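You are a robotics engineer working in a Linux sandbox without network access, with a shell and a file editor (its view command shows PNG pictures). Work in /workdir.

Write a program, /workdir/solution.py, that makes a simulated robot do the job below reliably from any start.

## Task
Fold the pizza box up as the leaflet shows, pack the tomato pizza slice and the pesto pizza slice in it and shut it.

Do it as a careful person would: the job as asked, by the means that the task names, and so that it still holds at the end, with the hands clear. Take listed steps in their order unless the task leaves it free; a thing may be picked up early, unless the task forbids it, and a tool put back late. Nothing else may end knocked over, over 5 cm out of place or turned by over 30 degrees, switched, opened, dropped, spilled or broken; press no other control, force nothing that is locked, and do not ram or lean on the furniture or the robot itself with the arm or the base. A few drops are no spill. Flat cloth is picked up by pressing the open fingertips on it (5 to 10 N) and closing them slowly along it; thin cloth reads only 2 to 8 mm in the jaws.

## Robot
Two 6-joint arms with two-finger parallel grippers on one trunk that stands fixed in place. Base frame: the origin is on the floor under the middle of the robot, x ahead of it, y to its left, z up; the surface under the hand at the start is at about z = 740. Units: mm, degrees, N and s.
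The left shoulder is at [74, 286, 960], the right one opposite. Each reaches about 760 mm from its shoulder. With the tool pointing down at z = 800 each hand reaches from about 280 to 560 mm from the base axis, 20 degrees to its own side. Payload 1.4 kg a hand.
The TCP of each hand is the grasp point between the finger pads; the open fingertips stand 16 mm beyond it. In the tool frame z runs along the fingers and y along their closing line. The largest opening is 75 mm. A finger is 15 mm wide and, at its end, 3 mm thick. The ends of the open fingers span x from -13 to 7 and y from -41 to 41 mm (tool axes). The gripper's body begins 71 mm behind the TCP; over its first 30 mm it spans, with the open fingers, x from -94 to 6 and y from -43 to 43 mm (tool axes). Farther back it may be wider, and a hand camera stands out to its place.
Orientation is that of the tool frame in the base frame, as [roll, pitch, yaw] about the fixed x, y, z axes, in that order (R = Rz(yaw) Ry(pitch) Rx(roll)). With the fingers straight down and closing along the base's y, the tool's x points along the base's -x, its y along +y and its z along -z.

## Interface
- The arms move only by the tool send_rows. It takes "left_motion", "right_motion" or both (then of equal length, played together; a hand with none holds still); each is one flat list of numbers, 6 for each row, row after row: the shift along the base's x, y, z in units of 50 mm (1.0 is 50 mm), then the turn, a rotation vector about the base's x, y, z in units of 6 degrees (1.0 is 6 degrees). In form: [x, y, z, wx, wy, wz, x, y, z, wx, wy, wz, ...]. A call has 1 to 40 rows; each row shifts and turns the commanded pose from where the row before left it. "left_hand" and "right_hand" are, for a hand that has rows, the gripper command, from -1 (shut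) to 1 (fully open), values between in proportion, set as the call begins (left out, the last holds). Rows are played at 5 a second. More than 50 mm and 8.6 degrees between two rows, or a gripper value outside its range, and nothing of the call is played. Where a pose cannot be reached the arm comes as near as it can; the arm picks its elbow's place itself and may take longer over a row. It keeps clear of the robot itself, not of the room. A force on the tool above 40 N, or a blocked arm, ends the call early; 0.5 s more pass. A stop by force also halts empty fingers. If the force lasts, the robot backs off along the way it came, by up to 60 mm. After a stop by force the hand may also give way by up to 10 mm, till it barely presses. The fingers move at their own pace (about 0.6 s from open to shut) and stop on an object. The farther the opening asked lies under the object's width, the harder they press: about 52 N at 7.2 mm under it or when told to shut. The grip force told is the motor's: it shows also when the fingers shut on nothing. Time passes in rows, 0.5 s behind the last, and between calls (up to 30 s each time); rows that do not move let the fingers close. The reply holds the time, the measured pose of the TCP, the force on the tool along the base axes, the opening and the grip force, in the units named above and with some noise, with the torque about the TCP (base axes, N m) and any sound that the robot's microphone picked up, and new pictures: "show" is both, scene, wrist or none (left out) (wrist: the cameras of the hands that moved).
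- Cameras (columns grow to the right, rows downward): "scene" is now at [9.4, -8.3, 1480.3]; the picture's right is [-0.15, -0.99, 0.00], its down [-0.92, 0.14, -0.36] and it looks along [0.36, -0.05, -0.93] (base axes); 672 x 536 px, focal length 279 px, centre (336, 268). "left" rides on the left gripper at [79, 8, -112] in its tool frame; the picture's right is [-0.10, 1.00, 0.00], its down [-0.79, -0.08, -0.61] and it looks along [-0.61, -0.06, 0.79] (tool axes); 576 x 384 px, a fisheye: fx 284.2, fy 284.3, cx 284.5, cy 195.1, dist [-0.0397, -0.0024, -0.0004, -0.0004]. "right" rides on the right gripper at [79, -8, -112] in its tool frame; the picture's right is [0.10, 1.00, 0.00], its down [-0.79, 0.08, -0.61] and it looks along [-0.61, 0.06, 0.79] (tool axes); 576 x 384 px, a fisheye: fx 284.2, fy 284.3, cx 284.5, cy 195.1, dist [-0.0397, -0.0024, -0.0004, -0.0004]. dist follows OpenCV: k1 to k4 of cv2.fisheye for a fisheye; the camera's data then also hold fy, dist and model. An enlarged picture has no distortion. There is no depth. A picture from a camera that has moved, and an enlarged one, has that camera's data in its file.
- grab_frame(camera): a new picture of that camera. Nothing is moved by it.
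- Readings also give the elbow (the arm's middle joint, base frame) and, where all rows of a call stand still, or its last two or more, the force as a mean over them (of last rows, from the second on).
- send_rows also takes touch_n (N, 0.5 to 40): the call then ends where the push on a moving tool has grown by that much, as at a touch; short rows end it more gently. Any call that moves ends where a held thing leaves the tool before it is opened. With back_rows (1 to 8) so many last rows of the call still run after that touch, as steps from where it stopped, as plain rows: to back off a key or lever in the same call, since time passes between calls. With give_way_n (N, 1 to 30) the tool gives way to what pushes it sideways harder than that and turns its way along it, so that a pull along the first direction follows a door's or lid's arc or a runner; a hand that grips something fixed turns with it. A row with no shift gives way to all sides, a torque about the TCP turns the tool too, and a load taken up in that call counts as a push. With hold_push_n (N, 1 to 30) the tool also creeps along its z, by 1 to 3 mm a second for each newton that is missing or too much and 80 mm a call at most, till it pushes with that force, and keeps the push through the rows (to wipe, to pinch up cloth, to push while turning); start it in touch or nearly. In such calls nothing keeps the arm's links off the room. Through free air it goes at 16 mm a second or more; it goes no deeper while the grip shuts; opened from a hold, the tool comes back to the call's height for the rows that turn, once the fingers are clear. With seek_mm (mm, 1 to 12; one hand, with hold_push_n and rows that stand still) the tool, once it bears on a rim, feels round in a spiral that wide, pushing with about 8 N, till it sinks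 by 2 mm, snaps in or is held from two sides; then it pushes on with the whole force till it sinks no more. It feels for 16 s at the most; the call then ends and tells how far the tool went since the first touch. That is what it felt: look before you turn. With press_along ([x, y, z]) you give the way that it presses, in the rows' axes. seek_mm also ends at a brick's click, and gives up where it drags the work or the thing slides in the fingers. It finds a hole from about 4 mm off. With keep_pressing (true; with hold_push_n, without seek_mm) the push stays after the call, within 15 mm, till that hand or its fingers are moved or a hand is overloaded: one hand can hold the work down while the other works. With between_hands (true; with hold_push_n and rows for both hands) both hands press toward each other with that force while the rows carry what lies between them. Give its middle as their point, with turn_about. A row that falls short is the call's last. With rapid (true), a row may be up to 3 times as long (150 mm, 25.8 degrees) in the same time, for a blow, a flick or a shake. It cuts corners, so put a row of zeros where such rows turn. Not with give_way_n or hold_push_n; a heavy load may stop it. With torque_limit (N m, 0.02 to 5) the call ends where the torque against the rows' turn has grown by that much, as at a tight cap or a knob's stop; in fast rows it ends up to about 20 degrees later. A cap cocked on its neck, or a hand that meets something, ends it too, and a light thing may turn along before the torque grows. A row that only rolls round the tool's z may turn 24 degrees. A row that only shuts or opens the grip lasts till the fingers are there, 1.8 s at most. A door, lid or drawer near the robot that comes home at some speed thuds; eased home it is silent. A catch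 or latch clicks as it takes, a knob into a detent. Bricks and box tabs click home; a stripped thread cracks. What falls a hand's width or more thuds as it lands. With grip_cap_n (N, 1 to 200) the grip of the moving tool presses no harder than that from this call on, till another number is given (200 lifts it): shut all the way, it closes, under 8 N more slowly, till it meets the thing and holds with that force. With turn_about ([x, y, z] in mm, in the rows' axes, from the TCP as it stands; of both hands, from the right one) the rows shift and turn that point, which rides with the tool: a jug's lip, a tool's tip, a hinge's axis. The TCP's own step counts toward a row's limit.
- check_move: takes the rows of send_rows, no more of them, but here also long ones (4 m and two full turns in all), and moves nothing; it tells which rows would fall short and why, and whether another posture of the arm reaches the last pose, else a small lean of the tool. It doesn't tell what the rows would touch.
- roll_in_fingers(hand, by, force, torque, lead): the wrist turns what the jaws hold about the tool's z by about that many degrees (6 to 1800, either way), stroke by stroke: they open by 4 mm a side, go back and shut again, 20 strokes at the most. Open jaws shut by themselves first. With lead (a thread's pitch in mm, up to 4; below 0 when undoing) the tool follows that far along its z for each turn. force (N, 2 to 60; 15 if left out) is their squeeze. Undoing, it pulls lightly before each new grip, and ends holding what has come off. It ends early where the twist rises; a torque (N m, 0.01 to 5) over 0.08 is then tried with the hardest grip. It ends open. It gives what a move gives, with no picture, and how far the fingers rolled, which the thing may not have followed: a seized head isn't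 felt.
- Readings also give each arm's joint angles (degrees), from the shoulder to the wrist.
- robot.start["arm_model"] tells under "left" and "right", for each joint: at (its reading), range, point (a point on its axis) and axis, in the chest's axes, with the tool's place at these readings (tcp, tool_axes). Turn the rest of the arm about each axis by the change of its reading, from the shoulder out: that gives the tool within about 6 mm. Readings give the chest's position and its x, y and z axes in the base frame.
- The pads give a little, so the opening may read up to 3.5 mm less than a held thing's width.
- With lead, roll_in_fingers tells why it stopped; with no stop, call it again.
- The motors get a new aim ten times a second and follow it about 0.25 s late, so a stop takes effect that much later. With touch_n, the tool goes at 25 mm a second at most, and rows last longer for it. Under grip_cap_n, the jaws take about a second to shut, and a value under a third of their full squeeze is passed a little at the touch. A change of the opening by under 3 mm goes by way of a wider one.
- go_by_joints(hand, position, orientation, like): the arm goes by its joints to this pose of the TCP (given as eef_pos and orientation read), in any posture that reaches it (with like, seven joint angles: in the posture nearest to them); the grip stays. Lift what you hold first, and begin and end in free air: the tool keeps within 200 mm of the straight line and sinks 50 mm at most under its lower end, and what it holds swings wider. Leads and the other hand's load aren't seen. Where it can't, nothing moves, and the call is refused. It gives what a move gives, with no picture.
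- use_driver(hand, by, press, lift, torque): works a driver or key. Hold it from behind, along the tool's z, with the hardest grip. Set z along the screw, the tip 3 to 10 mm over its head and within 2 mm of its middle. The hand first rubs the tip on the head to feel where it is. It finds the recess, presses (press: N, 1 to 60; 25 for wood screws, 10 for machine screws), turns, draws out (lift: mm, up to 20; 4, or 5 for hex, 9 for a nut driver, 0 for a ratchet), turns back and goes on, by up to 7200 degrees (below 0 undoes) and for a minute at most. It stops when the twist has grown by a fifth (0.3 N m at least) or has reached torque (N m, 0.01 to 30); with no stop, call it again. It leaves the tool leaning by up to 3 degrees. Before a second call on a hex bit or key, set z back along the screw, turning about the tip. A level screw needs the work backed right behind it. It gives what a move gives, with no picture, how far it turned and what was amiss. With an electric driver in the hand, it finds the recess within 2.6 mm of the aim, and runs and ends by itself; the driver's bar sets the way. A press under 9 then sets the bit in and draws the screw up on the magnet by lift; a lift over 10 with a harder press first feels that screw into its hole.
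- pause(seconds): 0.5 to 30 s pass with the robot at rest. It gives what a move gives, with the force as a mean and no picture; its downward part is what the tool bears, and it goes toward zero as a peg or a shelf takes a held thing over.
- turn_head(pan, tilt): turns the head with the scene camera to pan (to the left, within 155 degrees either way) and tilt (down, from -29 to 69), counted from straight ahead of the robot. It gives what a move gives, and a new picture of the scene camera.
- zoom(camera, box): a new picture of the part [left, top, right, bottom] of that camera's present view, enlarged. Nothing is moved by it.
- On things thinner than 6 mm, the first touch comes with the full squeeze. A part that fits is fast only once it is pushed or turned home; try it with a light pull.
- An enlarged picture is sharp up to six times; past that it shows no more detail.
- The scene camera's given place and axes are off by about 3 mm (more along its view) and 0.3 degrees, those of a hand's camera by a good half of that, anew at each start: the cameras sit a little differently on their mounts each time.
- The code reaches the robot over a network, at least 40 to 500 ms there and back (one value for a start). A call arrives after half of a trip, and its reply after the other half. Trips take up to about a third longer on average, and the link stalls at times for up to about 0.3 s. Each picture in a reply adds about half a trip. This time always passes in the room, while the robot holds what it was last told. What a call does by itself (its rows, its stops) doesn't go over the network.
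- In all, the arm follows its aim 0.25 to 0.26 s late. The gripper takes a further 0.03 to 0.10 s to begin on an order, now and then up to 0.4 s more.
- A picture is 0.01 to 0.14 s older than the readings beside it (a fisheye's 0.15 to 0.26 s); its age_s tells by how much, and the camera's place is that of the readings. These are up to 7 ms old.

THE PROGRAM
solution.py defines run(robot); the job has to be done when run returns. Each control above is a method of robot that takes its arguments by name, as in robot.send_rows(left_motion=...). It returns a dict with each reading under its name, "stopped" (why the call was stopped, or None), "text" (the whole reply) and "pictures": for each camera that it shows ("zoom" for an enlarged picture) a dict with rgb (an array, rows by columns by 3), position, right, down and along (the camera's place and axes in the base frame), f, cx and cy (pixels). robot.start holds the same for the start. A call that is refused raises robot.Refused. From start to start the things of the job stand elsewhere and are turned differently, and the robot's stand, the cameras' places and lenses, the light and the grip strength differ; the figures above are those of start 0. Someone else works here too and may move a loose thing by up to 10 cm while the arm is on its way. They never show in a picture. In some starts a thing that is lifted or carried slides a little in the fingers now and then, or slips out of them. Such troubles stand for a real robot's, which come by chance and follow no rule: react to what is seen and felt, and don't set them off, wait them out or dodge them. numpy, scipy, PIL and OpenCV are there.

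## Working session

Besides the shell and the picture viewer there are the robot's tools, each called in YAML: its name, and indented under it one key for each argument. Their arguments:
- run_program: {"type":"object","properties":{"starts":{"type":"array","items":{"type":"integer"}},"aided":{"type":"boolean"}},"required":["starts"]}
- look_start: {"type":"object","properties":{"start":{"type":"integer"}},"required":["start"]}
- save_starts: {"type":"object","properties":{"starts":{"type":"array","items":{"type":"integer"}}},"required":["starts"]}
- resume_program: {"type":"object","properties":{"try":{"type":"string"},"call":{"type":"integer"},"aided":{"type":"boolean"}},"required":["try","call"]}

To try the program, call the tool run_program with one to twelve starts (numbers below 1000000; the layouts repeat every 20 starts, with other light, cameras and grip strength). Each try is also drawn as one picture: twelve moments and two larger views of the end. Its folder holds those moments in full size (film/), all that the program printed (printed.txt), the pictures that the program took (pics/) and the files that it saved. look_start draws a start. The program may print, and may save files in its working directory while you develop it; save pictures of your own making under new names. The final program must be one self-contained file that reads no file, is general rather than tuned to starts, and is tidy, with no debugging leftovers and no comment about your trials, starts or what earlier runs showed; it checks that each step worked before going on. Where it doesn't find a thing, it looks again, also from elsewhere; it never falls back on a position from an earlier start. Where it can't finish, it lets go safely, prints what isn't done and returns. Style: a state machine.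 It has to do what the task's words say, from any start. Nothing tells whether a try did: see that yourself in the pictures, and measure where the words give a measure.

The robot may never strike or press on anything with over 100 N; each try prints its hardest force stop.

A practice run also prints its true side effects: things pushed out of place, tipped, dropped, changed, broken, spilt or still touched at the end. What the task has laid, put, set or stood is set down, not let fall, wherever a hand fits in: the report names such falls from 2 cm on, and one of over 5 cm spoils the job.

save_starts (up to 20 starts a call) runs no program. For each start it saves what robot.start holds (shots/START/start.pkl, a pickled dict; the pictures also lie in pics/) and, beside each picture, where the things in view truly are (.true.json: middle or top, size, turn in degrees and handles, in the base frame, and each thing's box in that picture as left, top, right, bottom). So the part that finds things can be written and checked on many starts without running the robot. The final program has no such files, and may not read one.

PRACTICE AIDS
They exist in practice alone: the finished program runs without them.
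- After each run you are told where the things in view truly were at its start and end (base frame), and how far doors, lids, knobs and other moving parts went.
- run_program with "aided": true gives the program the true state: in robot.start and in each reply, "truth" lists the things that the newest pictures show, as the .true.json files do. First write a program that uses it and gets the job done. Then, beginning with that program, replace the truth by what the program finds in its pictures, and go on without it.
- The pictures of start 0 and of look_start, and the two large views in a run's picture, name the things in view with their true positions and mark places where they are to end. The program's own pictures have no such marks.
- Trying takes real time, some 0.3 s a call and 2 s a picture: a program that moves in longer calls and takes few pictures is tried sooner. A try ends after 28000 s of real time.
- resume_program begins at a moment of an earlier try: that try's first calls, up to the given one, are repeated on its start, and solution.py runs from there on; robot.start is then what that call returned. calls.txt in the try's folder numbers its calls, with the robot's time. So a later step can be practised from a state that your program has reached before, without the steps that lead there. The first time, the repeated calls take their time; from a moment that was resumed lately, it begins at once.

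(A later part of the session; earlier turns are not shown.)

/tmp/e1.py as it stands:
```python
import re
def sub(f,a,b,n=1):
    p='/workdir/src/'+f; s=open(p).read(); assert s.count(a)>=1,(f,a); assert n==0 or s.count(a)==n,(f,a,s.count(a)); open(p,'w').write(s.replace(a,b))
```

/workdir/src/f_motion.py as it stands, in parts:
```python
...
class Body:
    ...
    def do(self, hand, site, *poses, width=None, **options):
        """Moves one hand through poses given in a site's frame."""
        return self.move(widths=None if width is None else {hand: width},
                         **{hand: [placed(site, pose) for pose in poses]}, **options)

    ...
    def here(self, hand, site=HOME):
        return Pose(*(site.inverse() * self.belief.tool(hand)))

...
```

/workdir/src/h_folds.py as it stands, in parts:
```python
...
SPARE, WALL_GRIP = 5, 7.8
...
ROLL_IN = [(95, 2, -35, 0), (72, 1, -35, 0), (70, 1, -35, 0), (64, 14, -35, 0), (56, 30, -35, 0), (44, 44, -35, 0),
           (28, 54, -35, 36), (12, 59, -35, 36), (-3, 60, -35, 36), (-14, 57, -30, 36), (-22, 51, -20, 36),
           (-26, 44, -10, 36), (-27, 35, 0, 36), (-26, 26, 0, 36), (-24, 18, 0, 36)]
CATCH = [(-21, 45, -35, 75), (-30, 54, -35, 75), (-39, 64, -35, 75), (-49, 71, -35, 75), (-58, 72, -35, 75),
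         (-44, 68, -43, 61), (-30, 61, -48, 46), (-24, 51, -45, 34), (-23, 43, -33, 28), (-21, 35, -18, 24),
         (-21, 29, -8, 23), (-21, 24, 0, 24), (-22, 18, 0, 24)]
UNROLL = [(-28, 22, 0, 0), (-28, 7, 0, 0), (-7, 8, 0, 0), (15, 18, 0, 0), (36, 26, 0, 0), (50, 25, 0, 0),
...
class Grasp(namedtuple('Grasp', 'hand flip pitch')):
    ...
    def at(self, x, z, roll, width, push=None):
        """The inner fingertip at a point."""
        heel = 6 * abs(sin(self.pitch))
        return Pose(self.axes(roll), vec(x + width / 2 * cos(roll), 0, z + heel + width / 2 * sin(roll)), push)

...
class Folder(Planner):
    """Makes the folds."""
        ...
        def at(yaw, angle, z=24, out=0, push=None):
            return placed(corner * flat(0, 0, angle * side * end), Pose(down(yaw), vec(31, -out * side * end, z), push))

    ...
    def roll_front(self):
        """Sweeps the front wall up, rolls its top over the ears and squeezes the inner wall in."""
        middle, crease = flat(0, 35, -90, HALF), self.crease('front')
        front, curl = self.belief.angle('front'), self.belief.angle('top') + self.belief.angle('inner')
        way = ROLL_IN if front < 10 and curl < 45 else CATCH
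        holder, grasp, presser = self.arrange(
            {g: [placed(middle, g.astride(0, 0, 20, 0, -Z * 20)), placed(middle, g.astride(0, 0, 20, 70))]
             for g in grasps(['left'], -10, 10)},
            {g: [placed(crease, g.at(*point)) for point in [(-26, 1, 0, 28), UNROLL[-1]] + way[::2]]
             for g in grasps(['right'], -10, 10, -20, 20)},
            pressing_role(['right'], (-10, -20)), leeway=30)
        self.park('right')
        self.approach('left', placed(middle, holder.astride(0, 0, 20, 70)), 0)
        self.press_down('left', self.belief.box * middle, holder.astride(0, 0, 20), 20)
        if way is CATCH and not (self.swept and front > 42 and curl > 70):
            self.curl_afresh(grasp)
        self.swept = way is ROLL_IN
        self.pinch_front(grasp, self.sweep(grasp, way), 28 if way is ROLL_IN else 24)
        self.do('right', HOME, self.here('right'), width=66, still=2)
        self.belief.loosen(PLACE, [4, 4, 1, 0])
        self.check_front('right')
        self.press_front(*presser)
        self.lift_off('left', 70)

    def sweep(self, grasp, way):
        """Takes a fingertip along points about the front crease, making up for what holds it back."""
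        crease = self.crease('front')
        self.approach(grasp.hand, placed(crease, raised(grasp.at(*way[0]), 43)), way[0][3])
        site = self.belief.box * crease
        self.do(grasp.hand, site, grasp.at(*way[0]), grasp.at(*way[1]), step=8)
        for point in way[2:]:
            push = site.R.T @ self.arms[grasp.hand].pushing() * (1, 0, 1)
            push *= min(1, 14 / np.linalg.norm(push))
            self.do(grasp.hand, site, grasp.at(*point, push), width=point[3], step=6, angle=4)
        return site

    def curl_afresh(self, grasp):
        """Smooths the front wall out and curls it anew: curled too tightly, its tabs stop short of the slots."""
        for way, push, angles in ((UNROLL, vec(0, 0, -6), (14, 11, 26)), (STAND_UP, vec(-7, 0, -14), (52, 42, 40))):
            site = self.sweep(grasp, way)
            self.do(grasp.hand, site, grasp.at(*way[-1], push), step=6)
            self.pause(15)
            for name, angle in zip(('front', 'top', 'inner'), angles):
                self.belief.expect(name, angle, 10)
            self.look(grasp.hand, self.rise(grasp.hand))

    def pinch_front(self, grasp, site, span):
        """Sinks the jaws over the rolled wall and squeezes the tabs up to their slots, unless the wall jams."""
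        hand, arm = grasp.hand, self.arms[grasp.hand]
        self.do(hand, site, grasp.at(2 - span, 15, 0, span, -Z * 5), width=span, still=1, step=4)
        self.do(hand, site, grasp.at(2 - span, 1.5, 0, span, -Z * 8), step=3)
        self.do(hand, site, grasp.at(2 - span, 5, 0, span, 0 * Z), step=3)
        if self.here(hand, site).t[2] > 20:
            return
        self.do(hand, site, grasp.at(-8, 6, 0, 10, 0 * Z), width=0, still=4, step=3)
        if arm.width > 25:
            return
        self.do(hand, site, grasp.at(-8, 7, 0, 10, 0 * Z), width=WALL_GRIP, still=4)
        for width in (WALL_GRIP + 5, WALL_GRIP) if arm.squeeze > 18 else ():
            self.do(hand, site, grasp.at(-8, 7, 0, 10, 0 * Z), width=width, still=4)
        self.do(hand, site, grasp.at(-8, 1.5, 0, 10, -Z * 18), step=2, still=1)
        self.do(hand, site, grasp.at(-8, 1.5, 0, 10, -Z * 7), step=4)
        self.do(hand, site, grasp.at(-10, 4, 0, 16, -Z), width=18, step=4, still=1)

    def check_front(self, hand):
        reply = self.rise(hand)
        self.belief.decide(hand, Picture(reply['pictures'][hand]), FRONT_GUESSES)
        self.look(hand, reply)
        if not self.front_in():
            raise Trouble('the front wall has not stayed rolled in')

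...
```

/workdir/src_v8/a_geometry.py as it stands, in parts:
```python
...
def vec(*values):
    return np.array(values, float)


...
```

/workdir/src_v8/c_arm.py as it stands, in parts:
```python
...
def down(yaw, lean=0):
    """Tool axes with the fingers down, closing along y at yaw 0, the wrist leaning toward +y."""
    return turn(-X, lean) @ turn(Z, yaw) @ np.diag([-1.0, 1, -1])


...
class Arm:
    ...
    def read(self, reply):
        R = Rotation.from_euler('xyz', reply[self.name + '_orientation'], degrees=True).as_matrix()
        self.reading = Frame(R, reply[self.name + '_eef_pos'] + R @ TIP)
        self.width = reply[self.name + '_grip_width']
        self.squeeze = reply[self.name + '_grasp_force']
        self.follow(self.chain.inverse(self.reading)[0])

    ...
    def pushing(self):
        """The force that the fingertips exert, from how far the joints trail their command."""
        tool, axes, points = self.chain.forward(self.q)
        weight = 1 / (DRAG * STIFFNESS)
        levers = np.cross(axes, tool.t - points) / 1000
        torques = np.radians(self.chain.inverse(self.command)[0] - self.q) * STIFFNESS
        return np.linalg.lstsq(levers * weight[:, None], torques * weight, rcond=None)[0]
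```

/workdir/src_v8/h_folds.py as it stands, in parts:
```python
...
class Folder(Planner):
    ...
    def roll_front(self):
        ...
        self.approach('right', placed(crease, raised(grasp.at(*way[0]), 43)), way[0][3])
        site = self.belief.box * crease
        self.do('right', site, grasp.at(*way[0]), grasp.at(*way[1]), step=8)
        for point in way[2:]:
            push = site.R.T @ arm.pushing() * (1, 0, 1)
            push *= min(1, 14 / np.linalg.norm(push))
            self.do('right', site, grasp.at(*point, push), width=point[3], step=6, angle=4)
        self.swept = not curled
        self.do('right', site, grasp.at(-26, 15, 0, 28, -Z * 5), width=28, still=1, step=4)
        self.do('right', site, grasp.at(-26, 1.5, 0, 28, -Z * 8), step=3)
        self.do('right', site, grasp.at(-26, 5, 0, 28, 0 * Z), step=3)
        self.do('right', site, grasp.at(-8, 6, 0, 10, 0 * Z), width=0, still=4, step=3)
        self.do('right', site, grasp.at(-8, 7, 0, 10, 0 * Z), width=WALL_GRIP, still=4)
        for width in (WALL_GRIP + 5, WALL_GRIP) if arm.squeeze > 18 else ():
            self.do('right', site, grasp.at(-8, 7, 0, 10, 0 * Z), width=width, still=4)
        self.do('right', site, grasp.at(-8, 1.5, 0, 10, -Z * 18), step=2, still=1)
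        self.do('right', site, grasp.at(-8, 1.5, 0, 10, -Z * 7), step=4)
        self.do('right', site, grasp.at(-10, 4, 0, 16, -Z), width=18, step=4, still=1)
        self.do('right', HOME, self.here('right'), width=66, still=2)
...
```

```bash
cd /workdir; sh V 088_start46 279 330 front,top,inner; for r in 084 085 086; do echo $r; cat runs/${r}_start46/printed.txt | head; done
```

```text
279 curl_afresh l[-3 43 -1] w0.0 g42 F[-1 0 -19] W16 r[-3 -76 39] w0.0 g42 F[0 3 -10] W8 T(345,106,0,0,0) front=91 inner=44
280 curl_afresh l[-3 43 -1] w0.0 g42 F[-1 0 -19] W17 r[-3 -76 39] w0.0 g43 F[0 3 -10] W8 T(345,106,0,0,0) front=91 inner=45
281 rise l[-3 43 -1] w0.0 g42 F[-1 0 -19] W18 r[-1 -74 106] w0.0 g42 F[0 1 -1] W1 T(345,106,0,0,0) front=52 inner=40 top=22
 LOOK right 178/191 d(-0,-0,1) top 42/22
282 travel l[-3 43 -1] w0.0 g42 F[-1 0 -19] W17 r[-1 -98 69] w74.9 g0 F[0 0 1] W1 T(345,106,0,0,0) front=52 inner=40 top=22
 LOOK right 190/216 d(-0,-0,1) top 40/22
283 sweep l[-3 43 -1] w0.0 g42 F[-1 0 -19] W17 r[0 -87 35] w74.9 g0 F[0 1 0] W2 T(345,106,0,0,0) front=52 inner=40 top=22
284 sweep l[-3 43 -1] w0.0 g42 F[-1 0 -19] W17 r[0 -81 41] w74.9 g0 F[0 0 0] W0 T(345,106,0,0,0) front=52 inner=40 top=22
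285 sweep l[-3 43 -1] w0.0 g42 F[-1 0 -19] W17 r[2 -74 48] w74.9 g1 F[0 1 0] W2 T(345,106,0,0,0) front=55 inner=40 top=22
286 sweep l[-3 43 -1] w0.0 g42 F[-1 0 -19] W17 r[1 -65 51] w75.0 g1 F[0 3 0] W2 T(345,106,0,0,0) front=70 inner=40 top=22
287 sweep l[-3 43 -1] w0.0 g42 F[-1 0 -19] W17 r[-2 -62 49] w61.1 g1 F[1 2 2] W3 T(345,107,0,0,0) front=86 inner=39 top=22
288 sweep l[-3 43 -1] w0.0 g42 F[-1 0 -19] W18 r[-1 -67 51] w46.6 g1 F[1 2 3] W1 T(345,107,0,0,0) front=90 inner=39 top=22
289 sweep l[-3 43 -1] w0.0 g42 F[-1 0 -19] W17 r[-3 -70 49] w34.4 g1 F[0 3 2] W4 T(345,107,0,0,0) front=90 inner=39 top=22
290 sweep l[-4 43 -1] w0.0 g43 F[-1 0 -19] W17 r[2 -72 47] w27.4 g0 F[0 3 -1] W2 T(345,107,0,0,0) front=91 inner=40 top=25
291 sweep l[-4 43 -1] w0.0 g42 F[-1 0 -19] W17 r[2 -72 42] w23.6 g1 F[0 3 -3] W5 T(345,107,0,0,0) front=91 inner=49 top=36
292 sweep l[-4 43 -1] w0.0 g42 F[-1 0 -19] W17 r[2 -72 39] w23.6 g0 F[0 3 -7] W9 T(345,108,0,0,0) front=91 inner=55 top=42
293 sweep l[-4 43 -1] w0.0 g42 F[-1 0 -19] W16 r[1 -73 35] w23.6 g1 F[0 3 -10] W10 T(345,108,0,0,0) front=91 inner=60 top=46
294 sweep l[-4 43 -1] w0.0 g42 F[-1 0 -19] W17 r[-1 -71 34] w23.6 g1 F[0 3 -16] W15 T(345,108,0,1,0) front=91 inner=61 top=46
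295 pinch_front l[-4 43 -1] w0.0 g42 F[-1 0 -19] W17 r[-1 -72 34] w23.6 g0 F[0 1 -12] W11 T(345,108,0,1,0) front=90 inner=62 top=46
296 pinch_front l[-4 43 -1] w0.0 g42 F[-1 0 -19] W16 r[-1 -73 33] w23.5 g0 F[0 2 -19] W19 T(345,108,0,1,0) front=89 inner=62 top=47
297 pinch_front l[-4 43 -1] w0.0 g42 F[-1 0 -19] W18 r[-1 -72 34] w23.6 g0 F[0 2 -11] W10 T(345,108,0,1,0) front=89 inner=62 top=47
298 roll_front l[-4 43 -1] w0.0 g42 F[-1 0 -19] W17 r[-3 -74 35] w66.4 g0 F[0 0 0] W1 T(345,108,0,1,0) front=57 inner=40 top=23
299 rise l[-4 43 -1] w0.0 g42 F[-1 0 -19] W18 r[-4 -72 106] w66.4 g0 F[0 0 1] W0 T(345,108,0,1,0) front=52 inner=40
 LOOK right 167/176 d(0,-2,-0) inner 18/40
300 let_go l[-4 43 -1] w0.0 g43 F[-1 0 -19] W17 r[-5 -70 107] w66.4 g0 F[0 0 -1] W3 T(345,108,0,1,0) front=52 inner=40
301 let_go l[-4 43 -1] w0.0 g42 F[-1 0 -19] W17 r[-6 -70 107] w74.8 g0 F[0 0 -1] W1 T(345,108,0,1,0) front=52 inner=40
302 let_go l[-4 43 -1] w0.0 g42 F[-1 0 -19] W18 r[-8 -69 120] w74.8 g0 F[0 0 0] W0 T(345,108,0,1,0) front=52 inner=40
303 let_go l[-4 43 -1] w0.0 g42 F[-1 0 -19] W17 r[-10 -68 168] w74.8 g0 F[0 0 0] W2 T(345,108,0,1,0) front=52 inner=40
304 let_go l[-2 43 1] w0.0 g42 F[-1 0 -3] W2 r[-10 -68 168] w74.8 g0 F[0 0 1] W1 T(345,108,0,0,0) front=52 inner=40
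305 let_go l[-2 41 3] w13.8 g0 F[-1 1 -4] W2 r[-10 -68 168] w74.8 g0 F[0 0 1] W1 T(345,112,0,1,0) front=52 inner=39
306 let_go l[-2 42 17] w13.9 g0 F[0 1 1] W1 r[-10 -68 168] w74.8 g0 F[0 0 1] W1 T(345,112,1,1,0) front=52 inner=39
307 let_go l[-2 44 66] w13.9 g0 F[0 0 1] W0 r[-10 -68 168] w74.8 g0 F[0 0 1] W1 T(345,112,1,1,0) front=52 inner=39
308 travel r[-10 -68 168] w74.8 g0 F[0 0 1] W1 T(345,112,1,1,0) front=52 inner=39
309 travel T(345,112,1,1,0)
310 views T(345,112,1,1,0)
 LOOK scene 365/377 d(1,-1,0)
311 travel r[-58 -33 190] w74.8 g0 F[0 0 -1] W1 T(345,112,1,1,0) front=52 inner=39
 LOOK right 235/255 d(1,-1,0) inner -2/39
312 travel T(345,112,1,1,0)
313 travel l[-35 66 186] w13.9 g0 F[0 0 1] W0 T(345,112,1,1,0) front=52 inner=39 top=22
 LOOK left 222/226 d(1,-1,-0) front 58/52 inner -1/39 top 50/22
084
front_wall: the front wall has not stayed rolled in
front_wall: the front wall has not stayed rolled in
085
front_wall: the arm stopped: stopped in row 30 (right hand): the force on the tool passed its limit at 40 N (the readings are from after the stop); the commanded pose is now the measured one
front_wall: the front wall has not stayed rolled in
086
front_wall: the front wall has not stayed rolled in
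front_wall: the front wall has not stayed rolled in
```

```bash
cd /workdir; cat > /tmp/p.py <<'E'
exec(open('/tmp/e1.py').read())
sub('h_folds.py',"""(-24, 51, -45, 34), (-23, 43, -33, 28), (-21, 35, -18, 24),
         (-21, 29, -8, 23), (-21, 24, 0, 24), (-22, 18, 0, 24)]""","""(-24, 51, -45, 36), (-22, 43, -33, 31), (-22, 35, -18, 31),
         (-24, 28, -6, 36), (-24, 22, 0, 36), (-24, 18, 0, 36)]""")
sub('h_folds.py',"""        for point in way[2:]:
            push = site.R.T @ self.arms[grasp.hand].pushing() * (1, 0, 1)
            push *= min(1, 14 / np.linalg.norm(push))
""","""        for last, point in zip(way[1:], way[2:]):
            push = site.R.T @ self.arms[grasp.hand].pushing() * (1, 0, 1)
            push[2] = min(push[2], 0) if point[1] < last[1] else push[2]
            push *= 14 / max(14, np.linalg.norm(push))
""")
sub('h_folds.py',"self.sweep(grasp, way), 28 if way is ROLL_IN else 24)","self.sweep(grasp, way))")
sub('h_folds.py',"def pinch_front(self, grasp, site, span):","def pinch_front(self, grasp, site):")
sub('h_folds.py',"grasp.at(2 - span, 15, 0, span, -Z * 5), width=span,","grasp.at(-26, 15, 0, 28, -Z * 5), width=28,")
sub('h_folds.py',"grasp.at(2 - span, 1.5, 0, span,","grasp.at(-26, 1.5, 0, 28,")
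sub('h_folds.py',"grasp.at(2 - span, 5, 0, span,","grasp.at(-26, 5, 0, 28,")
sub('h_folds.py',"(52, 42, 40)","(52, 25, 40)")
E
python3 /tmp/p.py; python3 mk.py dev lid_edges runs/080_start46/cp_front_wall_254.pkl runs/080_start47/cp_front_wall_298.pkl
```

```text
(no output)
```

resume_program:
  try: "080_start46"
  call: 254
  aided: true

```text
start 46: the program ran to its end; ended at 973 s after 62 calls; force stops 0; side effects: none; picture: runs/089_start46/film.png
truly, at the start (base frame, mm): pizza box middle [356.0, 120.0, 741.0], turned 1.0 degrees; tomato pizza slice middle [458.0, -245.0, 763.0], turned -113.0 degrees; pizza box inside top [356.0, 122.0, 743.0], turned 1.0 degrees; pesto pizza slice middle [547.0, -290.0, 763.0], turned -120.0 degrees; pizza box left side middle [256.0, 119.0, 741.0], turned to 0.0 degrees (shut 90.0, open 0.0); pizza box front wall middle [358.0, 15.0, 741.0], turned to -0.0 degrees (shut 90.0, open 0.0); pizza box left front ear middle [258.0, 13.0, 741.0], turned to 0.0 degrees (shut 90.0, open 0.0); pizza box wall top middle [358.0, -7.0, 741.0], turned to 0.0 degrees (shut 90.0, open 0.0); pizza box back wall middle [354.0, 226.0, 741.0], turned to -0.0 degrees (shut 90.0, open 0.0); pizza box inner wall middle [358.0, -28.0, 741.0], turned to 0.0 degrees (shut 90.0, open 0.0); pizza box right side middle [456.0, 122.0, 741.0], turned to 0.0 degrees (shut 90.0, open 0.0); pizza box left back ear middle [255.0, 223.0, 741.0], turned to 0.0 degrees (shut 90.0, open 0.0); pizza box right front ear middle [457.0, 16.0, 741.0], turned to 0.0 degrees (shut 90.0, open 0.0); pizza box right back ear middle [454.0, 226.0, 741.0], turned to 0.0 degrees (shut 90.0, open 0.0); slim beaker middle [400.0, -790.0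, 796.0], turned -90.0 degrees; pizza box lid middle [353.0, 326.0, 741.0], turned to 0.0 degrees (shut 90.0, open 0.0)
truly, at the end (base frame, mm): pizza box middle [345.0, 109.0, 741.0], turned 0.0 degrees; tomato pizza slice middle [458.0, -245.0, 763.0], turned -113.0 degrees; pizza box inside top [345.0, 111.0, 743.0], turned 0.0 degrees; pesto pizza slice middle [547.0, -290.0, 763.0], turned -120.0 degrees; pizza box left back ear middle [283.0, 193.0, 761.0], turned to 88.7 degrees (shut 90.0, open 0.0); pizza box left side middle [262.0, 109.0, 760.0], turned to 86.9 degrees (shut 90.0, open 0.0); pizza box right back ear middle [404.0, 193.0, 760.0], turned to 88.2 degrees (shut 90.0, open 0.0); pizza box back wall middle [344.0, 215.0, 741.0], turned to 0.0 degrees (shut 90.0, open 0.0); pizza box inner wall middle [345.0, 12.0, 789.0], turned to 66.6 degrees (shut 90.0, open 0.0); pizza box right side middle [426.0, 110.0, 760.0], turned to 90.6 degrees (shut 90.0, open 0.0); pizza box left front ear middle [285.0, 25.0, 761.0], turned to 88.2 degrees (shut 90.0, open 0.0); pizza box wall top middle [345.0, -1.0, 774.0], turned to 21.5 degrees (shut 90.0, open 0.0); pizza box lid middle [344.0, 315.0, 741.0], turned to -0.0 degrees (shut 90.0, open 0.0); pizza box front wall middle [345.0, 11.0, 756.0], turned to 52.2 degrees (shut 90.0, open 0.0); pizza box left lid wing middle [253.0, 317.0, 742.0], turned to 0.0 degrees (shut 90.0, open 0.0); pizza box right front ear middle [404.0, 26.0, 760.0], turned to 88.1 degrees (shut 90.0, open 0.0)
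truly, parts that move: pizza box left side turns from 90 (shut) to 0 (open) degrees: 0 at the start, 0 to 88.5 on the way, 86.9 at the end; pizza box front wall turns from 90 (shut) to 0 (open) degrees: -0 at the start, -0 to 90.7 on the way, 52.2 at the end; pizza box left front ear turns from 90 (shut) to 0 (open) degrees: 0 at the start, 0 to 90.4 on the way, 88.2 at the end; pizza box wall top turns from 90 (shut) to 0 (open) degrees: 0 at the start, -5.5 to 21.5 on the way, 21.5 at the end; pizza box back wall turns from 90 (shut) to 0 (open) degrees: -0 at the start, -0 to 0.2 on the way, 0 at the end; pizza box inner wall turns from 90 (shut) to 0 (open) degrees: 0 at the start, 0 to 120.9 on the way, 66.6 at the end; pizza box right side turns from 90 (shut) to 0 (open) degrees: 0 at the start, 0 to 91 on the way, 90.6 at the end; pizza box left back ear turns from 90 (shut) to 0 (open) degrees: 0 at the start, 0 to 88.8 on the way, 88.7 at the end
front_wall: the front wall has not stayed rolled in
```

```bash
cd /workdir; sh V 089_start46 282 303 front,top,inner | sed 's/ l\[[^r]*r\[/ r[/'
```

```text
282 travel r[-1 -98 70] w74.8 g0 F[0 0 0] W0 T(345,106,0,0,0) front=37 inner=40
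 LOOK right 223/223 d(-0,1,0)
283 sweep r[0 -86 35] w74.8 g0 F[0 0 0] W1 T(345,106,0,0,0) front=37 inner=40
284 sweep r[0 -81 42] w74.8 g0 F[0 0 1] W1 T(345,106,0,0,0) front=42 inner=40
285 sweep r[1 -75 48] w74.8 g0 F[0 2 0] W1 T(345,106,0,0,0) front=54 inner=40
286 sweep r[0 -65 52] w74.8 g0 F[0 3 1] W3 T(345,106,0,0,0) front=74 inner=40
287 sweep r[-3 -62 51] w61.1 g1 F[1 4 1] W2 T(345,107,0,0,0) front=91 inner=40
288 sweep r[-2 -67 49] w46.5 g1 F[1 3 2] W5 T(345,107,0,0,0) front=91 inner=40
289 sweep r[-4 -71 44] w36.2 g1 F[0 2 0] W2 T(345,107,0,0,0) front=90 inner=40
290 sweep r[-1 -74 41] w31.1 g0 F[0 1 0] W1 T(345,107,0,0,0) front=90 inner=46
291 sweep r[0 -75 40] w31.1 g0 F[1 1 -2] W3 T(345,107,0,0,0) front=87 inner=55
292 sweep r[1 -77 32] w36.4 g0 F[0 1 -4] W2 T(345,107,0,0,0) front=85 inner=68
293 sweep r[2 -80 25] w36.4 g0 F[0 0 -5] W4 T(345,107,0,0,0) front=82 inner=78
294 sweep r[1 -80 19] w36.4 g0 F[0 0 -5] W4 T(345,107,0,0,0) front=83 inner=83
295 pinch_front r[2 -80 10] w27.8 g1 F[0 0 -4] W2 T(345,107,0,0,0) front=87 inner=98
296 pinch_front r[1 -78 -1] w27.7 g0 F[0 0 -8] W8 T(345,107,0,0,0) front=86 inner=94
297 pinch_front r[1 -77 4] w28.1 g2 F[0 0 0] W3 T(345,107,0,0,0) front=86 inner=93
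298 pinch_front r[-2 -81 4] w8.3 g55 F[0 0 1] W2 T(345,107,0,0,0) front=91 inner=121
299 pinch_front r[-2 -81 3] w8.2 g55 F[0 0 1] W2 T(345,107,0,0,0) front=91 inner=121
300 pinch_front r[-3 -80 4] w13.0 g2 F[0 0 1] W1 T(345,107,0,0,0) front=90 inner=117
301 pinch_front r[-3 -81 4] w8.6 g19 F[0 0 1] W2 T(345,107,0,0,0) front=91 inner=121
302 pinch_front r[-2 -84 0] w8.6 g20 F[0 0 -17] W16 T(345,107,0,0,0) front=91 inner=119
303 pinch_front r[-2 -84 1] w8.6 g19 F[0 0 -6] W4 T(345,107,0,0,0) front=91 inner=119
```

```bash
cd /workdir; sh FR 080_start46 0 26; sh FR 080_start47 0 26;  sh V 089_start46 268 282 front,top,inner | sed 's/ l\[[^r]*r\[/ r[/'
```

```text
080_start46 0
  219 [ 0 -161 1] w 0.0 g 42 [ 0 2 -2] | 0 13 2
  220 [ 0 -161 1] w 0.0 g 42 [ 0 3 -2] | 0 13 2
  221 [ -4 -157 5] w 0.0 g 42 [ 0 4 -1] | 0 17 4
  222 [ -3 -146 25] w 0.0 g 42 [ 0 4 -1] | 8 29 10
  223 [ -3 -133 40] w 0.0 g 42 [0 4 0] | 18 37 14
  224 [ 0 -131 44] w 35.9 g 0 [0 3 1] | 43 40 13
  225 [ 2 -109 56] w 35.9 g 0 [0 2 1] | 69 30 9
  226 [ 2 -96 56] w 36.0 g 0 [ 0 3 -1] | 80 30 9
  227 [ 2 -84 55] w 36.0 g 0 [ 0 1 -1] | 91 31 9
  228 [ 2 -81 53] w 36.0 g 0 [ 0 1 -3] | 91 39 12
  229 [ 2 -76 47] w 36.1 g 0 [ 0 1 -4] | 91 55 14
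  230 [ 2 -74 40] w 36.1 g 0 [ 0 0 -4] | 91 74 14
  231 [ 2 -76 28] w 36.0 g 1 [ 0 -1 -6] | 90 92 14
  232 [ 2 -78 22] w 35.7 g 1 [ 0 -1 -8] | 91 98 19
  233 [ 2 -75 22] w 28.9 g 5 [ 0 0 -8] | 91 98 21
  234 [ 1 -77 -1] w 28.5 g 2 [ 0 -1 -7] | 90 98 49
  235 [ 1 -79 3] w 29.9 g 21 [0 0 0] | 81 7 122
  236 [ -1 -77 6] w 29.7 g 52 [ 0 -1 0] | 81 3 125
  237 [ 0 -77 6] w 29.7 g 51 [ 0 -1 1] | 81 2 125
  238 [ 0 -77 6] w 29.7 g 52 [ 0 -1 1] | 81 2 125
  239 [ 0 -77 6] w 29.7 g 52 [ 0 -1 1] | 81 2 125
  240 [ -1 -78 -3] w 27.4 g 48 [ 0 -1 -16] | 84 0 132
  241 [ -1 -78 -1] w 27.4 g 48 [ 0 -1 -6] | 84 0 132
  242 [ -1 -78 1] w 27.4 g 48 [ 0 -1 0] | 84 0 133
  243 [ 1 -76 2] w 66.0 g 0 [ 0 1 -2] | 54 16 79
080_start47 0
  263 [ 1 -162 2] w 0.0 g 45 [ 0 2 -2] | 0 14 0
  264 [ 1 -162 2] w 0.0 g 46 [ 0 4 -3] | 0 14 0
  265 [ -1 -156 4] w 0.0 g 45 [-1 4 -1] | 0 14 0
  266 [ -2 -148 25] w 0.0 g 45 [ 0 6 -1] | 6 29 8
  267 [ -1 -128 43] w 0.0 g 45 [ 0 5 -1] | 15 48 11
  268 [ -1 -128 43] w 35.9 g 0 [ 0 5 -1] | 31 55 11
  269 [ 1 -110 52] w 35.9 g 0 [0 3 0] | 58 50 8
  270 [ 1 -96 55] w 35.9 g 0 [ 0 3 -1] | 74 44 6
  271 [ 1 -87 54] w 35.9 g 0 [ 0 2 -2] | 83 44 6
  272 [ 0 -79 51] w 35.7 g 0 [ 0 1 -3] | 91 48 7
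  273 [ 1 -76 47] w 35.7 g 0 [ 0 1 -5] | 91 59 10
  274 [ 1 -74 39] w 35.7 g 0 [ 0 0 -6] | 91 80 11
  275 [ 1 -78 29] w 35.7 g 0 [ 0 -1 -7] | 90 95 11
  276 [ -1 -80 21] w 36.0 g 0 [ 0 -1 -8] | 91 98 27
  277 [ 1 -75 21] w 28.0 g 0 [ 0 0 -9] | 91 98 28
  278 [ 1 -75 -1] w 27.9 g 1 [ 0 -1 -8] | 90 98 50
  279 [ 1 -78 4] w 31.6 g 26 [0 0 0] | 81 23 108
  280 [ 0 -75 6] w 28.3 g 57 [ 0 -1 0] | 84 0 130
  281 [ 0 -75 6] w 28.3 g 57 [ 0 -1 1] | 84 0 130
  282 [ 0 -75 6] w 28.3 g 56 [ 0 -1 1] | 84 0 130
  283 [ 0 -75 6] w 28.3 g 56 [ 0 -1 1] | 84 0 130
  284 [ 1 -78 -2] w 26.2 g 54 [ 0 -1 -17] | 86 -3 136
  285 [ 1 -77 0] w 26.1 g 54 [ 0 -1 -7] | 86 -3 136
  286 [ 0 -78 2] w 26.1 g 54 [ 0 -1 0] | 86 -3 136
  287 [ 0 -77 3] w 65.8 g 0 [ 0 1 -2] | 52 14 81
268 curl_afresh r[-3 -162 1] w0.0 g42 F[0 0 -4] W3 T(345,106,0,0,0) inner=5 top=-6
269 rise r[-2 -161 107] w0.0 g43 F[0 0 0] W1 T(345,106,0,0,0) front=14 inner=24 top=9
 LOOK right 187/190 d(-1,-0,1)
270 travel r[0 -179 48] w0.0 g42 F[0 0 1] W1 T(345,106,0,0,0) front=14 inner=24
 LOOK right 206/209 d(-0,0,1)
271 sweep r[-3 -147 4] w0.0 g42 F[0 -1 1] W1 T(345,106,0,0,0) front=14 inner=24
272 sweep r[-1 -139 12] w0.0 g42 F[0 0 1] W1 T(345,106,0,0,0) front=16 inner=27
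273 sweep r[-2 -133 22] w0.0 g42 F[0 -1 1] W1 T(345,106,0,0,0) front=21 inner=30
274 sweep r[-1 -127 32] w0.0 g42 F[0 1 0] W0 T(345,106,0,0,0) front=31 inner=30
275 sweep r[1 -116 39] w0.0 g42 F[0 2 0] W2 T(345,106,0,0,0) front=44 inner=36
276 sweep r[1 -103 45] w0.0 g43 F[0 3 -1] W2 T(345,106,0,0,0) front=59 inner=39
277 sweep r[0 -89 46] w0.0 g43 F[0 2 0] W3 T(345,106,0,0,0) front=76 inner=39
278 sweep r[0 -84 49] w0.0 g43 F[0 2 -1] W3 T(345,106,0,0,0) front=80 inner=40
279 curl_afresh r[0 -76 34] w0.0 g42 F[0 2 -8] W5 T(345,106,0,0,0) front=74 inner=68
280 curl_afresh r[-1 -74 34] w0.0 g43 F[0 1 -7] W4 T(345,106,0,0,0) front=74 inner=70
281 rise r[-1 -72 106] w0.0 g42 F[0 0 -1] W0 T(345,106,0,0,0) front=37 inner=40
 LOOK right 206/209 d(-0,0,1)
282 travel r[-1 -98 70] w74.8 g0 F[0 0 0] W0 T(345,106,0,0,0) front=37 inner=40
 LOOK right 223/223 d(-0,1,0)
```

```bash
cd /workdir; cp -r src src_v9; cat > /tmp/p.py <<'E'
exec(open('/tmp/e1.py').read())
sub('h_folds.py',"""(-22, 35, -18, 31),
         (-24, 28, -6, 36), (-24, 22, 0, 36), (-24, 18, 0, 36)]""","""(-22, 35, -18, 31),
         (-23, 28, -6, 31), (-23, 22, 0, 30)]""")
sub('h_folds.py',"""        if way is CATCH and not (self.swept and front > 42 and curl > 70):
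            self.curl_afresh(grasp)
        self.swept = way is ROLL_IN
        self.pinch_front(grasp, self.sweep(grasp, way))
""","""        (self.pinch_front if way is ROLL_IN else self.strip_front)(grasp, self.sweep(grasp, way))
""")
sub('h_folds.py',"""    def check_front(self, hand):""","""    def strip_front(self, grasp, site):
        hand, arm = grasp.hand, self.arms[grasp.hand]
        self.do(hand, site, grasp.at(-20, 20, 0, 24, -Z * 5), width=24, step=4, still=1)
        self.do(hand, site, grasp.at(-12, 20, 0, 15, -Z * 5), width=0, cap=11, still=5, step=4)
        for z, press in ((16, 10), (12, 15), (8, 20), (4, 23), (1.5, 26)):
            self.do(hand, site, grasp.at(-8, z, 0, 10, vec(3, 0, -press)), step=3, still=1)
        self.do(hand, site, grasp.at(-8, 1.5, 0, 10, vec(3, 0, -26)), cap=25, still=3)
        self.do(hand, site, grasp.at(-8, 1.5, 0, 10, -Z * 7), step=4)
        self.do(hand, site, grasp.at(-10, 4, 0, 16, -Z), width=18, cap=200, step=4, still=1)

    def check_front(self, hand):""")
E
python3 /tmp/p.py; sed -i "s/pinch_front|curl_afresh/pinch_front|strip_front|curl_afresh/" FR; python3 mk.py dev lid_edges runs/080_start46/cp_front_wall_254.pkl runs/080_start47/cp_front_wall_298.pkl
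```

```text
(no output)
```

resume_program:
  try: "080_start46"
  call: 254
  aided: true

```text
start 46: the program ran to its end; ended at 898 s after 37 calls; force stops 0; side effects: none; picture: runs/090_start46/film.png
truly, at the start (base frame, mm): pizza box middle [356.0, 120.0, 741.0], turned 1.0 degrees; tomato pizza slice middle [458.0, -245.0, 763.0], turned -113.0 degrees; pizza box inside top [356.0, 122.0, 743.0], turned 1.0 degrees; pesto pizza slice middle [547.0, -290.0, 763.0], turned -120.0 degrees; pizza box left side middle [256.0, 119.0, 741.0], turned to 0.0 degrees (shut 90.0, open 0.0); pizza box front wall middle [358.0, 15.0, 741.0], turned to -0.0 degrees (shut 90.0, open 0.0); pizza box left front ear middle [258.0, 13.0, 741.0], turned to 0.0 degrees (shut 90.0, open 0.0); pizza box wall top middle [358.0, -7.0, 741.0], turned to 0.0 degrees (shut 90.0, open 0.0); pizza box back wall middle [354.0, 226.0, 741.0], turned to -0.0 degrees (shut 90.0, open 0.0); pizza box inner wall middle [358.0, -28.0, 741.0], turned to 0.0 degrees (shut 90.0, open 0.0); pizza box right side middle [456.0, 122.0, 741.0], turned to 0.0 degrees (shut 90.0, open 0.0); pizza box left back ear middle [255.0, 223.0, 741.0], turned to 0.0 degrees (shut 90.0, open 0.0); pizza box right front ear middle [457.0, 16.0, 741.0], turned to 0.0 degrees (shut 90.0, open 0.0); pizza box right back ear middle [454.0, 226.0, 741.0], turned to 0.0 degrees (shut 90.0, open 0.0); slim beaker middle [400.0, -790.0, 796.0], turned -90.0 degrees; pizza box lid middle [353.0, 326.0, 741.0], turned to 0.0 degrees (shut 90.0, open 0.0)
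truly, at the end (base frame, mm): pizza box middle [345.0, 108.0, 741.0], turned 0.0 degrees; tomato pizza slice middle [458.0, -245.0, 763.0], turned -113.0 degrees; pizza box inside top [345.0, 110.0, 743.0], turned 0.0 degrees; pesto pizza slice middle [547.0, -290.0, 763.0], turned -120.0 degrees; pizza box left back ear middle [283.0, 191.0, 761.0], turned to 88.8 degrees (shut 90.0, open 0.0); pizza box left side middle [262.0, 108.0, 760.0], turned to 86.9 degrees (shut 90.0, open 0.0); pizza box back wall middle [344.0, 213.0, 741.0], turned to -0.0 degrees (shut 90.0, open 0.0); pizza box right back ear middle [404.0, 192.0, 759.0], turned to 88.3 degrees (shut 90.0, open 0.0); pizza box right side middle [426.0, 109.0, 760.0], turned to 91.0 degrees (shut 90.0, open 0.0); pizza box inner wall middle [345.0, 14.0, 784.0], turned to 79.0 degrees (shut 90.0, open 0.0); pizza box left front ear middle [285.0, 24.0, 761.0], turned to 88.0 degrees (shut 90.0, open 0.0); pizza box lid middle [343.0, 313.0, 741.0], turned to 0.0 degrees (shut 90.0, open 0.0); pizza box wall top middle [345.0, -2.0, 774.0], turned to 26.1 degrees (shut 90.0, open 0.0); pizza box left lid wing middle [252.0, 315.0, 742.0], turned to 0.0 degrees (shut 90.0, open 0.0); pizza box front wall middle [345.0, 10.0, 756.0], turned to 52.3 degrees (shut 90.0, open 0.0); pizza box right front ear middle [404.0, 24.0, 759.0], turned to 88.2 degrees (shut 90.0, open 0.0)
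truly, parts that move: pizza box left side turns from 90 (shut) to 0 (open) degrees: 0 at the start, 0 to 88.1 on the way, 86.9 at the end; pizza box front wall turns from 90 (shut) to 0 (open) degrees: -0 at the start, -0 to 90.7 on the way, 52.3 at the end; pizza box left front ear turns from 90 (shut) to 0 (open) degrees: 0 at the start, 0 to 90 on the way, 88 at the end; pizza box wall top turns from 90 (shut) to 0 (open) degrees: 0 at the start, 0 to 61.4 on the way, 26.1 at the end; pizza box back wall turns from 90 (shut) to 0 (open) degrees: -0 at the start, -0 to 0.2 on the way, -0 at the end; pizza box inner wall turns from 90 (shut) to 0 (open) degrees: 0 at the start, 0 to 123.1 on the way, 79 at the end; pizza box right side turns from 90 (shut) to 0 (open) degrees: 0 at the start, 0 to 91.1 on the way, 91 at the end; pizza box left back ear turns from 90 (shut) to 0 (open) degrees: 0 at the start, 0 to 88.8 on the way, 88.8 at the end
front_wall: the front wall has not stayed rolled in
```

```bash
cd /workdir; sh V 090_start46 254 303 front,top,inner | sed 's/ l\[[^r]*r\[/ r[/' | head -40; grep NOTE runs/090_start46/log.txt | cut -c1-150
```

```text
255 travel l[-1 38 74] w0.0 g42 F[0 -1 -1] W0 T(345,106,0,0,0) front=52 inner=79 top=18
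 LOOK left 222/235 d(0,-0,1) inner 52/79 top 45/18
256 press_down l[-2 39 13] w0.0 g42 F[-1 0 -1] W1 T(345,106,0,0,0) front=52 inner=79 top=18
257 press_down l[-4 42 -2] w0.0 g43 F[-1 0 -19] W17 T(345,106,0,0,0) front=52 inner=79 top=18
258 travel r[-3 -94 68] w75.2 g0 F[0 0 1] W2 T(345,106,0,0,0) front=52 inner=79 top=18
 LOOK right 181/186 d(1,0,1) inner 53/79 top 42/18
259 sweep r[0 -85 35] w75.2 g0 F[0 0 0] W0 T(345,106,0,0,0) front=52 inner=79 top=18
260 sweep r[0 -80 42] w75.2 g0 F[0 0 0] W0 T(345,106,0,0,0) front=52 inner=79 top=18
261 sweep r[1 -72 48] w75.2 g0 F[0 0 1] W1 T(345,106,0,0,0) front=58 inner=79 top=18
262 sweep r[1 -66 51] w75.2 g0 F[0 2 1] W1 T(345,106,0,0,0) front=70 inner=79 top=18
263 sweep r[-2 -64 49] w61.0 g1 F[0 1 2] W1 T(345,107,0,0,0) front=83 inner=79 top=18
264 sweep r[-2 -70 47] w46.4 g1 F[0 1 2] W2 T(345,107,0,0,0) front=84 inner=79 top=18
265 sweep r[-3 -74 41] w36.4 g1 F[0 2 0] W1 T(345,107,0,0,0) front=79 inner=79 top=18
266 sweep r[0 -78 37] w31.5 g1 F[0 1 0] W2 T(345,107,0,0,0) front=78 inner=79 top=22
267 sweep r[0 -78 35] w31.5 g1 F[0 1 -1] W3 T(345,107,0,0,0) front=77 inner=82 top=30
268 sweep r[0 -78 31] w31.5 g0 F[0 1 -3] W2 T(345,107,0,0,0) front=78 inner=90 top=35
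269 sweep r[0 -78 27] w30.1 g0 F[0 1 -5] W2 T(345,107,0,0,0) front=80 inner=96 top=37
270 strip_front r[2 -80 16] w23.6 g1 F[0 0 -4] W2 T(345,107,0,0,0) front=86 inner=106 top=43
271 strip_front r[1 -81 15] w9.7 g13 F[0 0 -3] W1 T(345,107,0,0,0) front=91 inner=123 top=52
272 strip_front r[2 -88 12] w8.7 g7 F[0 -3 -10] W7 T(345,107,0,0,0) front=91 inner=120 top=60
273 strip_front r[2 -88 7] w8.7 g8 F[0 -3 -14] W10 T(345,107,0,0,0) front=91 inner=119 top=61
274 strip_front r[1 -89 -2] w9.0 g9 F[0 -4 -17] W16 T(345,107,0,0,0) front=91 inner=118 top=61
275 strip_front r[1 -89 -4] w9.0 g9 F[0 -3 -21] W19 T(345,107,0,0,0) front=91 inner=118 top=61
276 strip_front r[1 -89 -5] w9.0 g8 F[0 -3 -25] W24 T(345,107,0,0,0) front=91 inner=118 top=61
277 strip_front r[1 -89 -5] w8.5 g36 F[0 -3 -25] W24 T(345,107,0,0,0) front=91 inner=118 top=61
278 strip_front r[3 -86 -1] w8.7 g35 F[0 0 -8] W5 T(345,107,0,0,0) front=91 inner=119 top=61
279 strip_front r[3 -81 5] w17.6 g1 F[0 0 -3] W1 T(345,107,0,0,0) front=89 inner=114 top=53
280 roll_front r[5 -79 7] w66.6 g0 F[0 1 -3] W1 T(345,107,0,0,0) front=52 inner=79 top=26
281 rise r[6 -77 109] w66.6 g0 F[0 1 -2] W1 T(345,107,0,0,0) front=52 inner=79 top=26
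 LOOK right 139/157 d(-1,0,0) inner 64/79 top 54/26
282 let_go r[10 -78 110] w66.6 g0 F[0 1 -2] W0 T(345,107,0,0,0) front=52 inner=79 top=26
283 let_go r[10 -78 110] w66.6 g0 F[0 1 -2] W1 T(345,107,0,0,0) front=52 inner=79 top=26
284 let_go r[10 -78 110] w66.6 g0 F[0 1 -2] W0 T(345,108,0,0,0) front=52 inner=79 top=26
285 let_go r[10 -78 110] w66.6 g0 F[0 1 -2] W1 T(345,108,0,0,0) front=52 inner=79 top=26
286 travel r[10 -77 110] w66.6 g0 F[0 1 -2] W0 T(345,108,0,0,0) front=52 inner=79 top=26
287 travel T(345,108,0,0,0)
288 views T(345,108,0,0,0)
 LOOK scene 287/290 d(1,-0,1)
289 travel r[-52 -27 191] w66.6 g0 F[0 1 -4] W1 T(345,108,0,0,0) front=52 inner=79 top=26
 LOOK right 236/243 d(0,-0,1) inner 1/79 top 73/26
```

```bash
cd /workdir; cat > /tmp/p.py <<'E'
exec(open('/tmp/e1.py').read())
s=open('/workdir/src/h_folds.py').read()
a=s.index("    def pinch_front("); b=s.index("    def check_front(")
s=s[:a]+'''    def pinch_front(self, grasp, site):
        """Sinks the jaws over the rolled wall and squeezes the tabs up to their slots, unless the wall jams."""
        hand, arm = grasp.hand, self.arms[grasp.hand]
        self.do(hand, site, grasp.at(-26, 15, 0, 28, -Z * 5), width=28, still=1, step=4)
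        self.do(hand, site, grasp.at(-26, 1.5, 0, 28, -Z * 8), step=3)
        self.do(hand, site, grasp.at(-26, 5, 0, 28, 0 * Z), step=3)
        if self.here(hand, site).t[2] > 20 or arm.squeeze > 14:
            return
        self.do(hand, site, grasp.at(-8, 6, 0, 10, 0 * Z), width=0, still=4, step=3)
        if arm.width > 25:
            return
        self.do(hand, site, grasp.at(-8, 7, 0, 10, 0 * Z), width=WALL_GRIP, still=4)
        for width in (WALL_GRIP + 5, WALL_GRIP) if arm.squeeze > 18 else ():
            self.do(hand, site, grasp.at(-8, 7, 0, 10, 0 * Z), width=width, still=4)
        self.seat_front(grasp, site)

    def strip_front(self, grasp, site):
        """Narrows the jaws as they slide down a wall that is already curled, which draws its tabs down."""
        hand, arm = grasp.hand, self.arms[grasp.hand]
        for width, z in ((24, 22), (17.5, 17), (14.2, 12), (11, 7), (WALL_GRIP, 4)):
            press = np.clip(1 - arm.pushing()[2], 3, 14)
            self.do(hand, site, grasp.at(1.5 - width, z, 0, width, -Z * press), width=width, step=2, still=1)
        self.seat_front(grasp, site)

    def seat_front(self, grasp, site):
        self.do(grasp.hand, site, grasp.at(-8, 1.5, 0, 10, -Z * 18), step=2, still=1)
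        self.do(grasp.hand, site, grasp.at(-8, 1.5, 0, 10, -Z * 7), step=4)
        self.do(grasp.hand, site, grasp.at(-10, 4, 0, 16, -Z), width=18, step=4, still=1)

'''+s[b:]
open('/workdir/src/h_folds.py','w').write(s)
sub('h_folds.py',"""        (self.pinch_front if""","""        if way is CATCH and not (self.swept and front > 42 and curl > 70):
            self.curl_afresh(grasp)
        self.swept = way is ROLL_IN
        (self.pinch_front if""")
E
python3 /tmp/p.py; cat > dev/extra.py <<'E'
_rf=Folder.roll_front
def rf(s):
    LAST['once']=LAST.get('once',0)+1
    if LAST['once']==1: s.swept=True
    if LAST['once']==3: raise SystemExit
    return _rf(s)
Folder.roll_front=rf
E
sed -i "s/strip_front|/strip_front|seat_front|/" FR; python3 mk.py dev lid_edges runs/080_start46/cp_front_wall_254.pkl runs/080_start47/cp_front_wall_298.pkl; grep -h "pinch\|roll_front" runs/080_start4[02489]/verb.txt | grep "w2[6-9]" | grep -o "w2[0-9.]* g[0-9]*" | tr '\n' ','
```

```text
w29.0 g6,w28.1 g2,w28.7 g3,w26.2 g4,w27.9 g1,w28.3 g3,w28.4 g0,w28.3 g0,w28.2 g2,w28.1 g0,w28.3 g3,w28.8 g2,w28.3 g2,
```

resume_program:
  try: "080_start46"
  call: 254
  aided: true

```text
start 46: the program ran to its end; ended at 1057 s after 94 calls; force stops 0; side effects: none; picture: runs/091_start46/film.png
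truly, at the start (base frame, mm): pizza box middle [356.0, 120.0, 741.0], turned 1.0 degrees; tomato pizza slice middle [458.0, -245.0, 763.0], turned -113.0 degrees; pizza box inside top [356.0, 122.0, 743.0], turned 1.0 degrees; pesto pizza slice middle [547.0, -290.0, 763.0], turned -120.0 degrees; pizza box left side middle [256.0, 119.0, 741.0], turned to 0.0 degrees (shut 90.0, open 0.0); pizza box front wall middle [358.0, 15.0, 741.0], turned to -0.0 degrees (shut 90.0, open 0.0); pizza box left front ear middle [258.0, 13.0, 741.0], turned to 0.0 degrees (shut 90.0, open 0.0); pizza box wall top middle [358.0, -7.0, 741.0], turned to 0.0 degrees (shut 90.0, open 0.0); pizza box back wall middle [354.0, 226.0, 741.0], turned to -0.0 degrees (shut 90.0, open 0.0); pizza box inner wall middle [358.0, -28.0, 741.0], turned to 0.0 degrees (shut 90.0, open 0.0); pizza box right side middle [456.0, 122.0, 741.0], turned to 0.0 degrees (shut 90.0, open 0.0); pizza box left back ear middle [255.0, 223.0, 741.0], turned to 0.0 degrees (shut 90.0, open 0.0); pizza box right front ear middle [457.0, 16.0, 741.0], turned to 0.0 degrees (shut 90.0, open 0.0); pizza box right back ear middle [454.0, 226.0, 741.0], turned to 0.0 degrees (shut 90.0, open 0.0); slim beaker middle [400.0, -790.0, 796.0], turned -90.0 degrees; pizza box lid middle [353.0, 326.0, 741.0], turned to 0.0 degrees (shut 90.0, open 0.0)
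truly, at the end (base frame, mm): pizza box middle [345.0, 113.0, 742.0], turned 0.0 degrees; tomato pizza slice middle [458.0, -245.0, 763.0], turned -113.0 degrees; pizza box inside top [345.0, 114.0, 743.0], turned 0.0 degrees; pesto pizza slice middle [547.0, -290.0, 763.0], turned -120.0 degrees; pizza box left back ear middle [283.0, 196.0, 761.0], turned to 88.7 degrees (shut 90.0, open 0.0); pizza box left side middle [262.0, 112.0, 760.0], turned to 86.9 degrees (shut 90.0, open 0.0); pizza box right back ear middle [404.0, 197.0, 760.0], turned to 88.2 degrees (shut 90.0, open 0.0); pizza box back wall middle [344.0, 218.0, 741.0], turned to -0.0 degrees (shut 90.0, open 0.0); pizza box inner wall middle [345.0, 15.0, 790.0], turned to 60.5 degrees (shut 90.0, open 0.0); pizza box right side middle [426.0, 113.0, 760.0], turned to 90.5 degrees (shut 90.0, open 0.0); pizza box left front ear middle [285.0, 28.0, 761.0], turned to 88.3 degrees (shut 90.0, open 0.0); pizza box wall top middle [345.0, 2.0, 774.0], turned to 24.9 degrees (shut 90.0, open 0.0); pizza box lid middle [343.0, 318.0, 741.0], turned to 0.0 degrees (shut 90.0, open 0.0); pizza box front wall middle [345.0, 14.0, 756.0], turned to 51.7 degrees (shut 90.0, open 0.0); pizza box left lid wing middle [252.0, 320.0, 742.0], turned to 0.0 degrees (shut 90.0, open 0.0); pizza box right front ear middle [404.0, 29.0, 760.0], turned to 88.1 degrees (shut 90.0, open 0.0)
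truly, parts that move: pizza box left side turns from 90 (shut) to 0 (open) degrees: 0 at the start, 0 to 88.6 on the way, 86.9 at the end; pizza box front wall turns from 90 (shut) to 0 (open) degrees: -0 at the start, -0 to 90.7 on the way, 51.7 at the end; pizza box left front ear turns from 90 (shut) to 0 (open) degrees: 0 at the start, 0 to 90 on the way, 88.3 at the end; pizza box wall top turns from 90 (shut) to 0 (open) degrees: 0 at the start, -5.5 to 60.1 on the way, 24.9 at the end; pizza box back wall turns from 90 (shut) to 0 (open) degrees: -0 at the start, -0 to 0.2 on the way, -0 at the end; pizza box inner wall turns from 90 (shut) to 0 (open) degrees: 0 at the start, 0 to 120.7 on the way, 60.5 at the end; pizza box right side turns from 90 (shut) to 0 (open) degrees: 0 at the start, 0 to 91 on the way, 90.5 at the end; pizza box left back ear turns from 90 (shut) to 0 (open) degrees: 0 at the start, 0 to 88.8 on the way, 88.7 at the end
front_wall: the front wall has not stayed rolled in
front_wall: the front wall has not stayed rolled in
```

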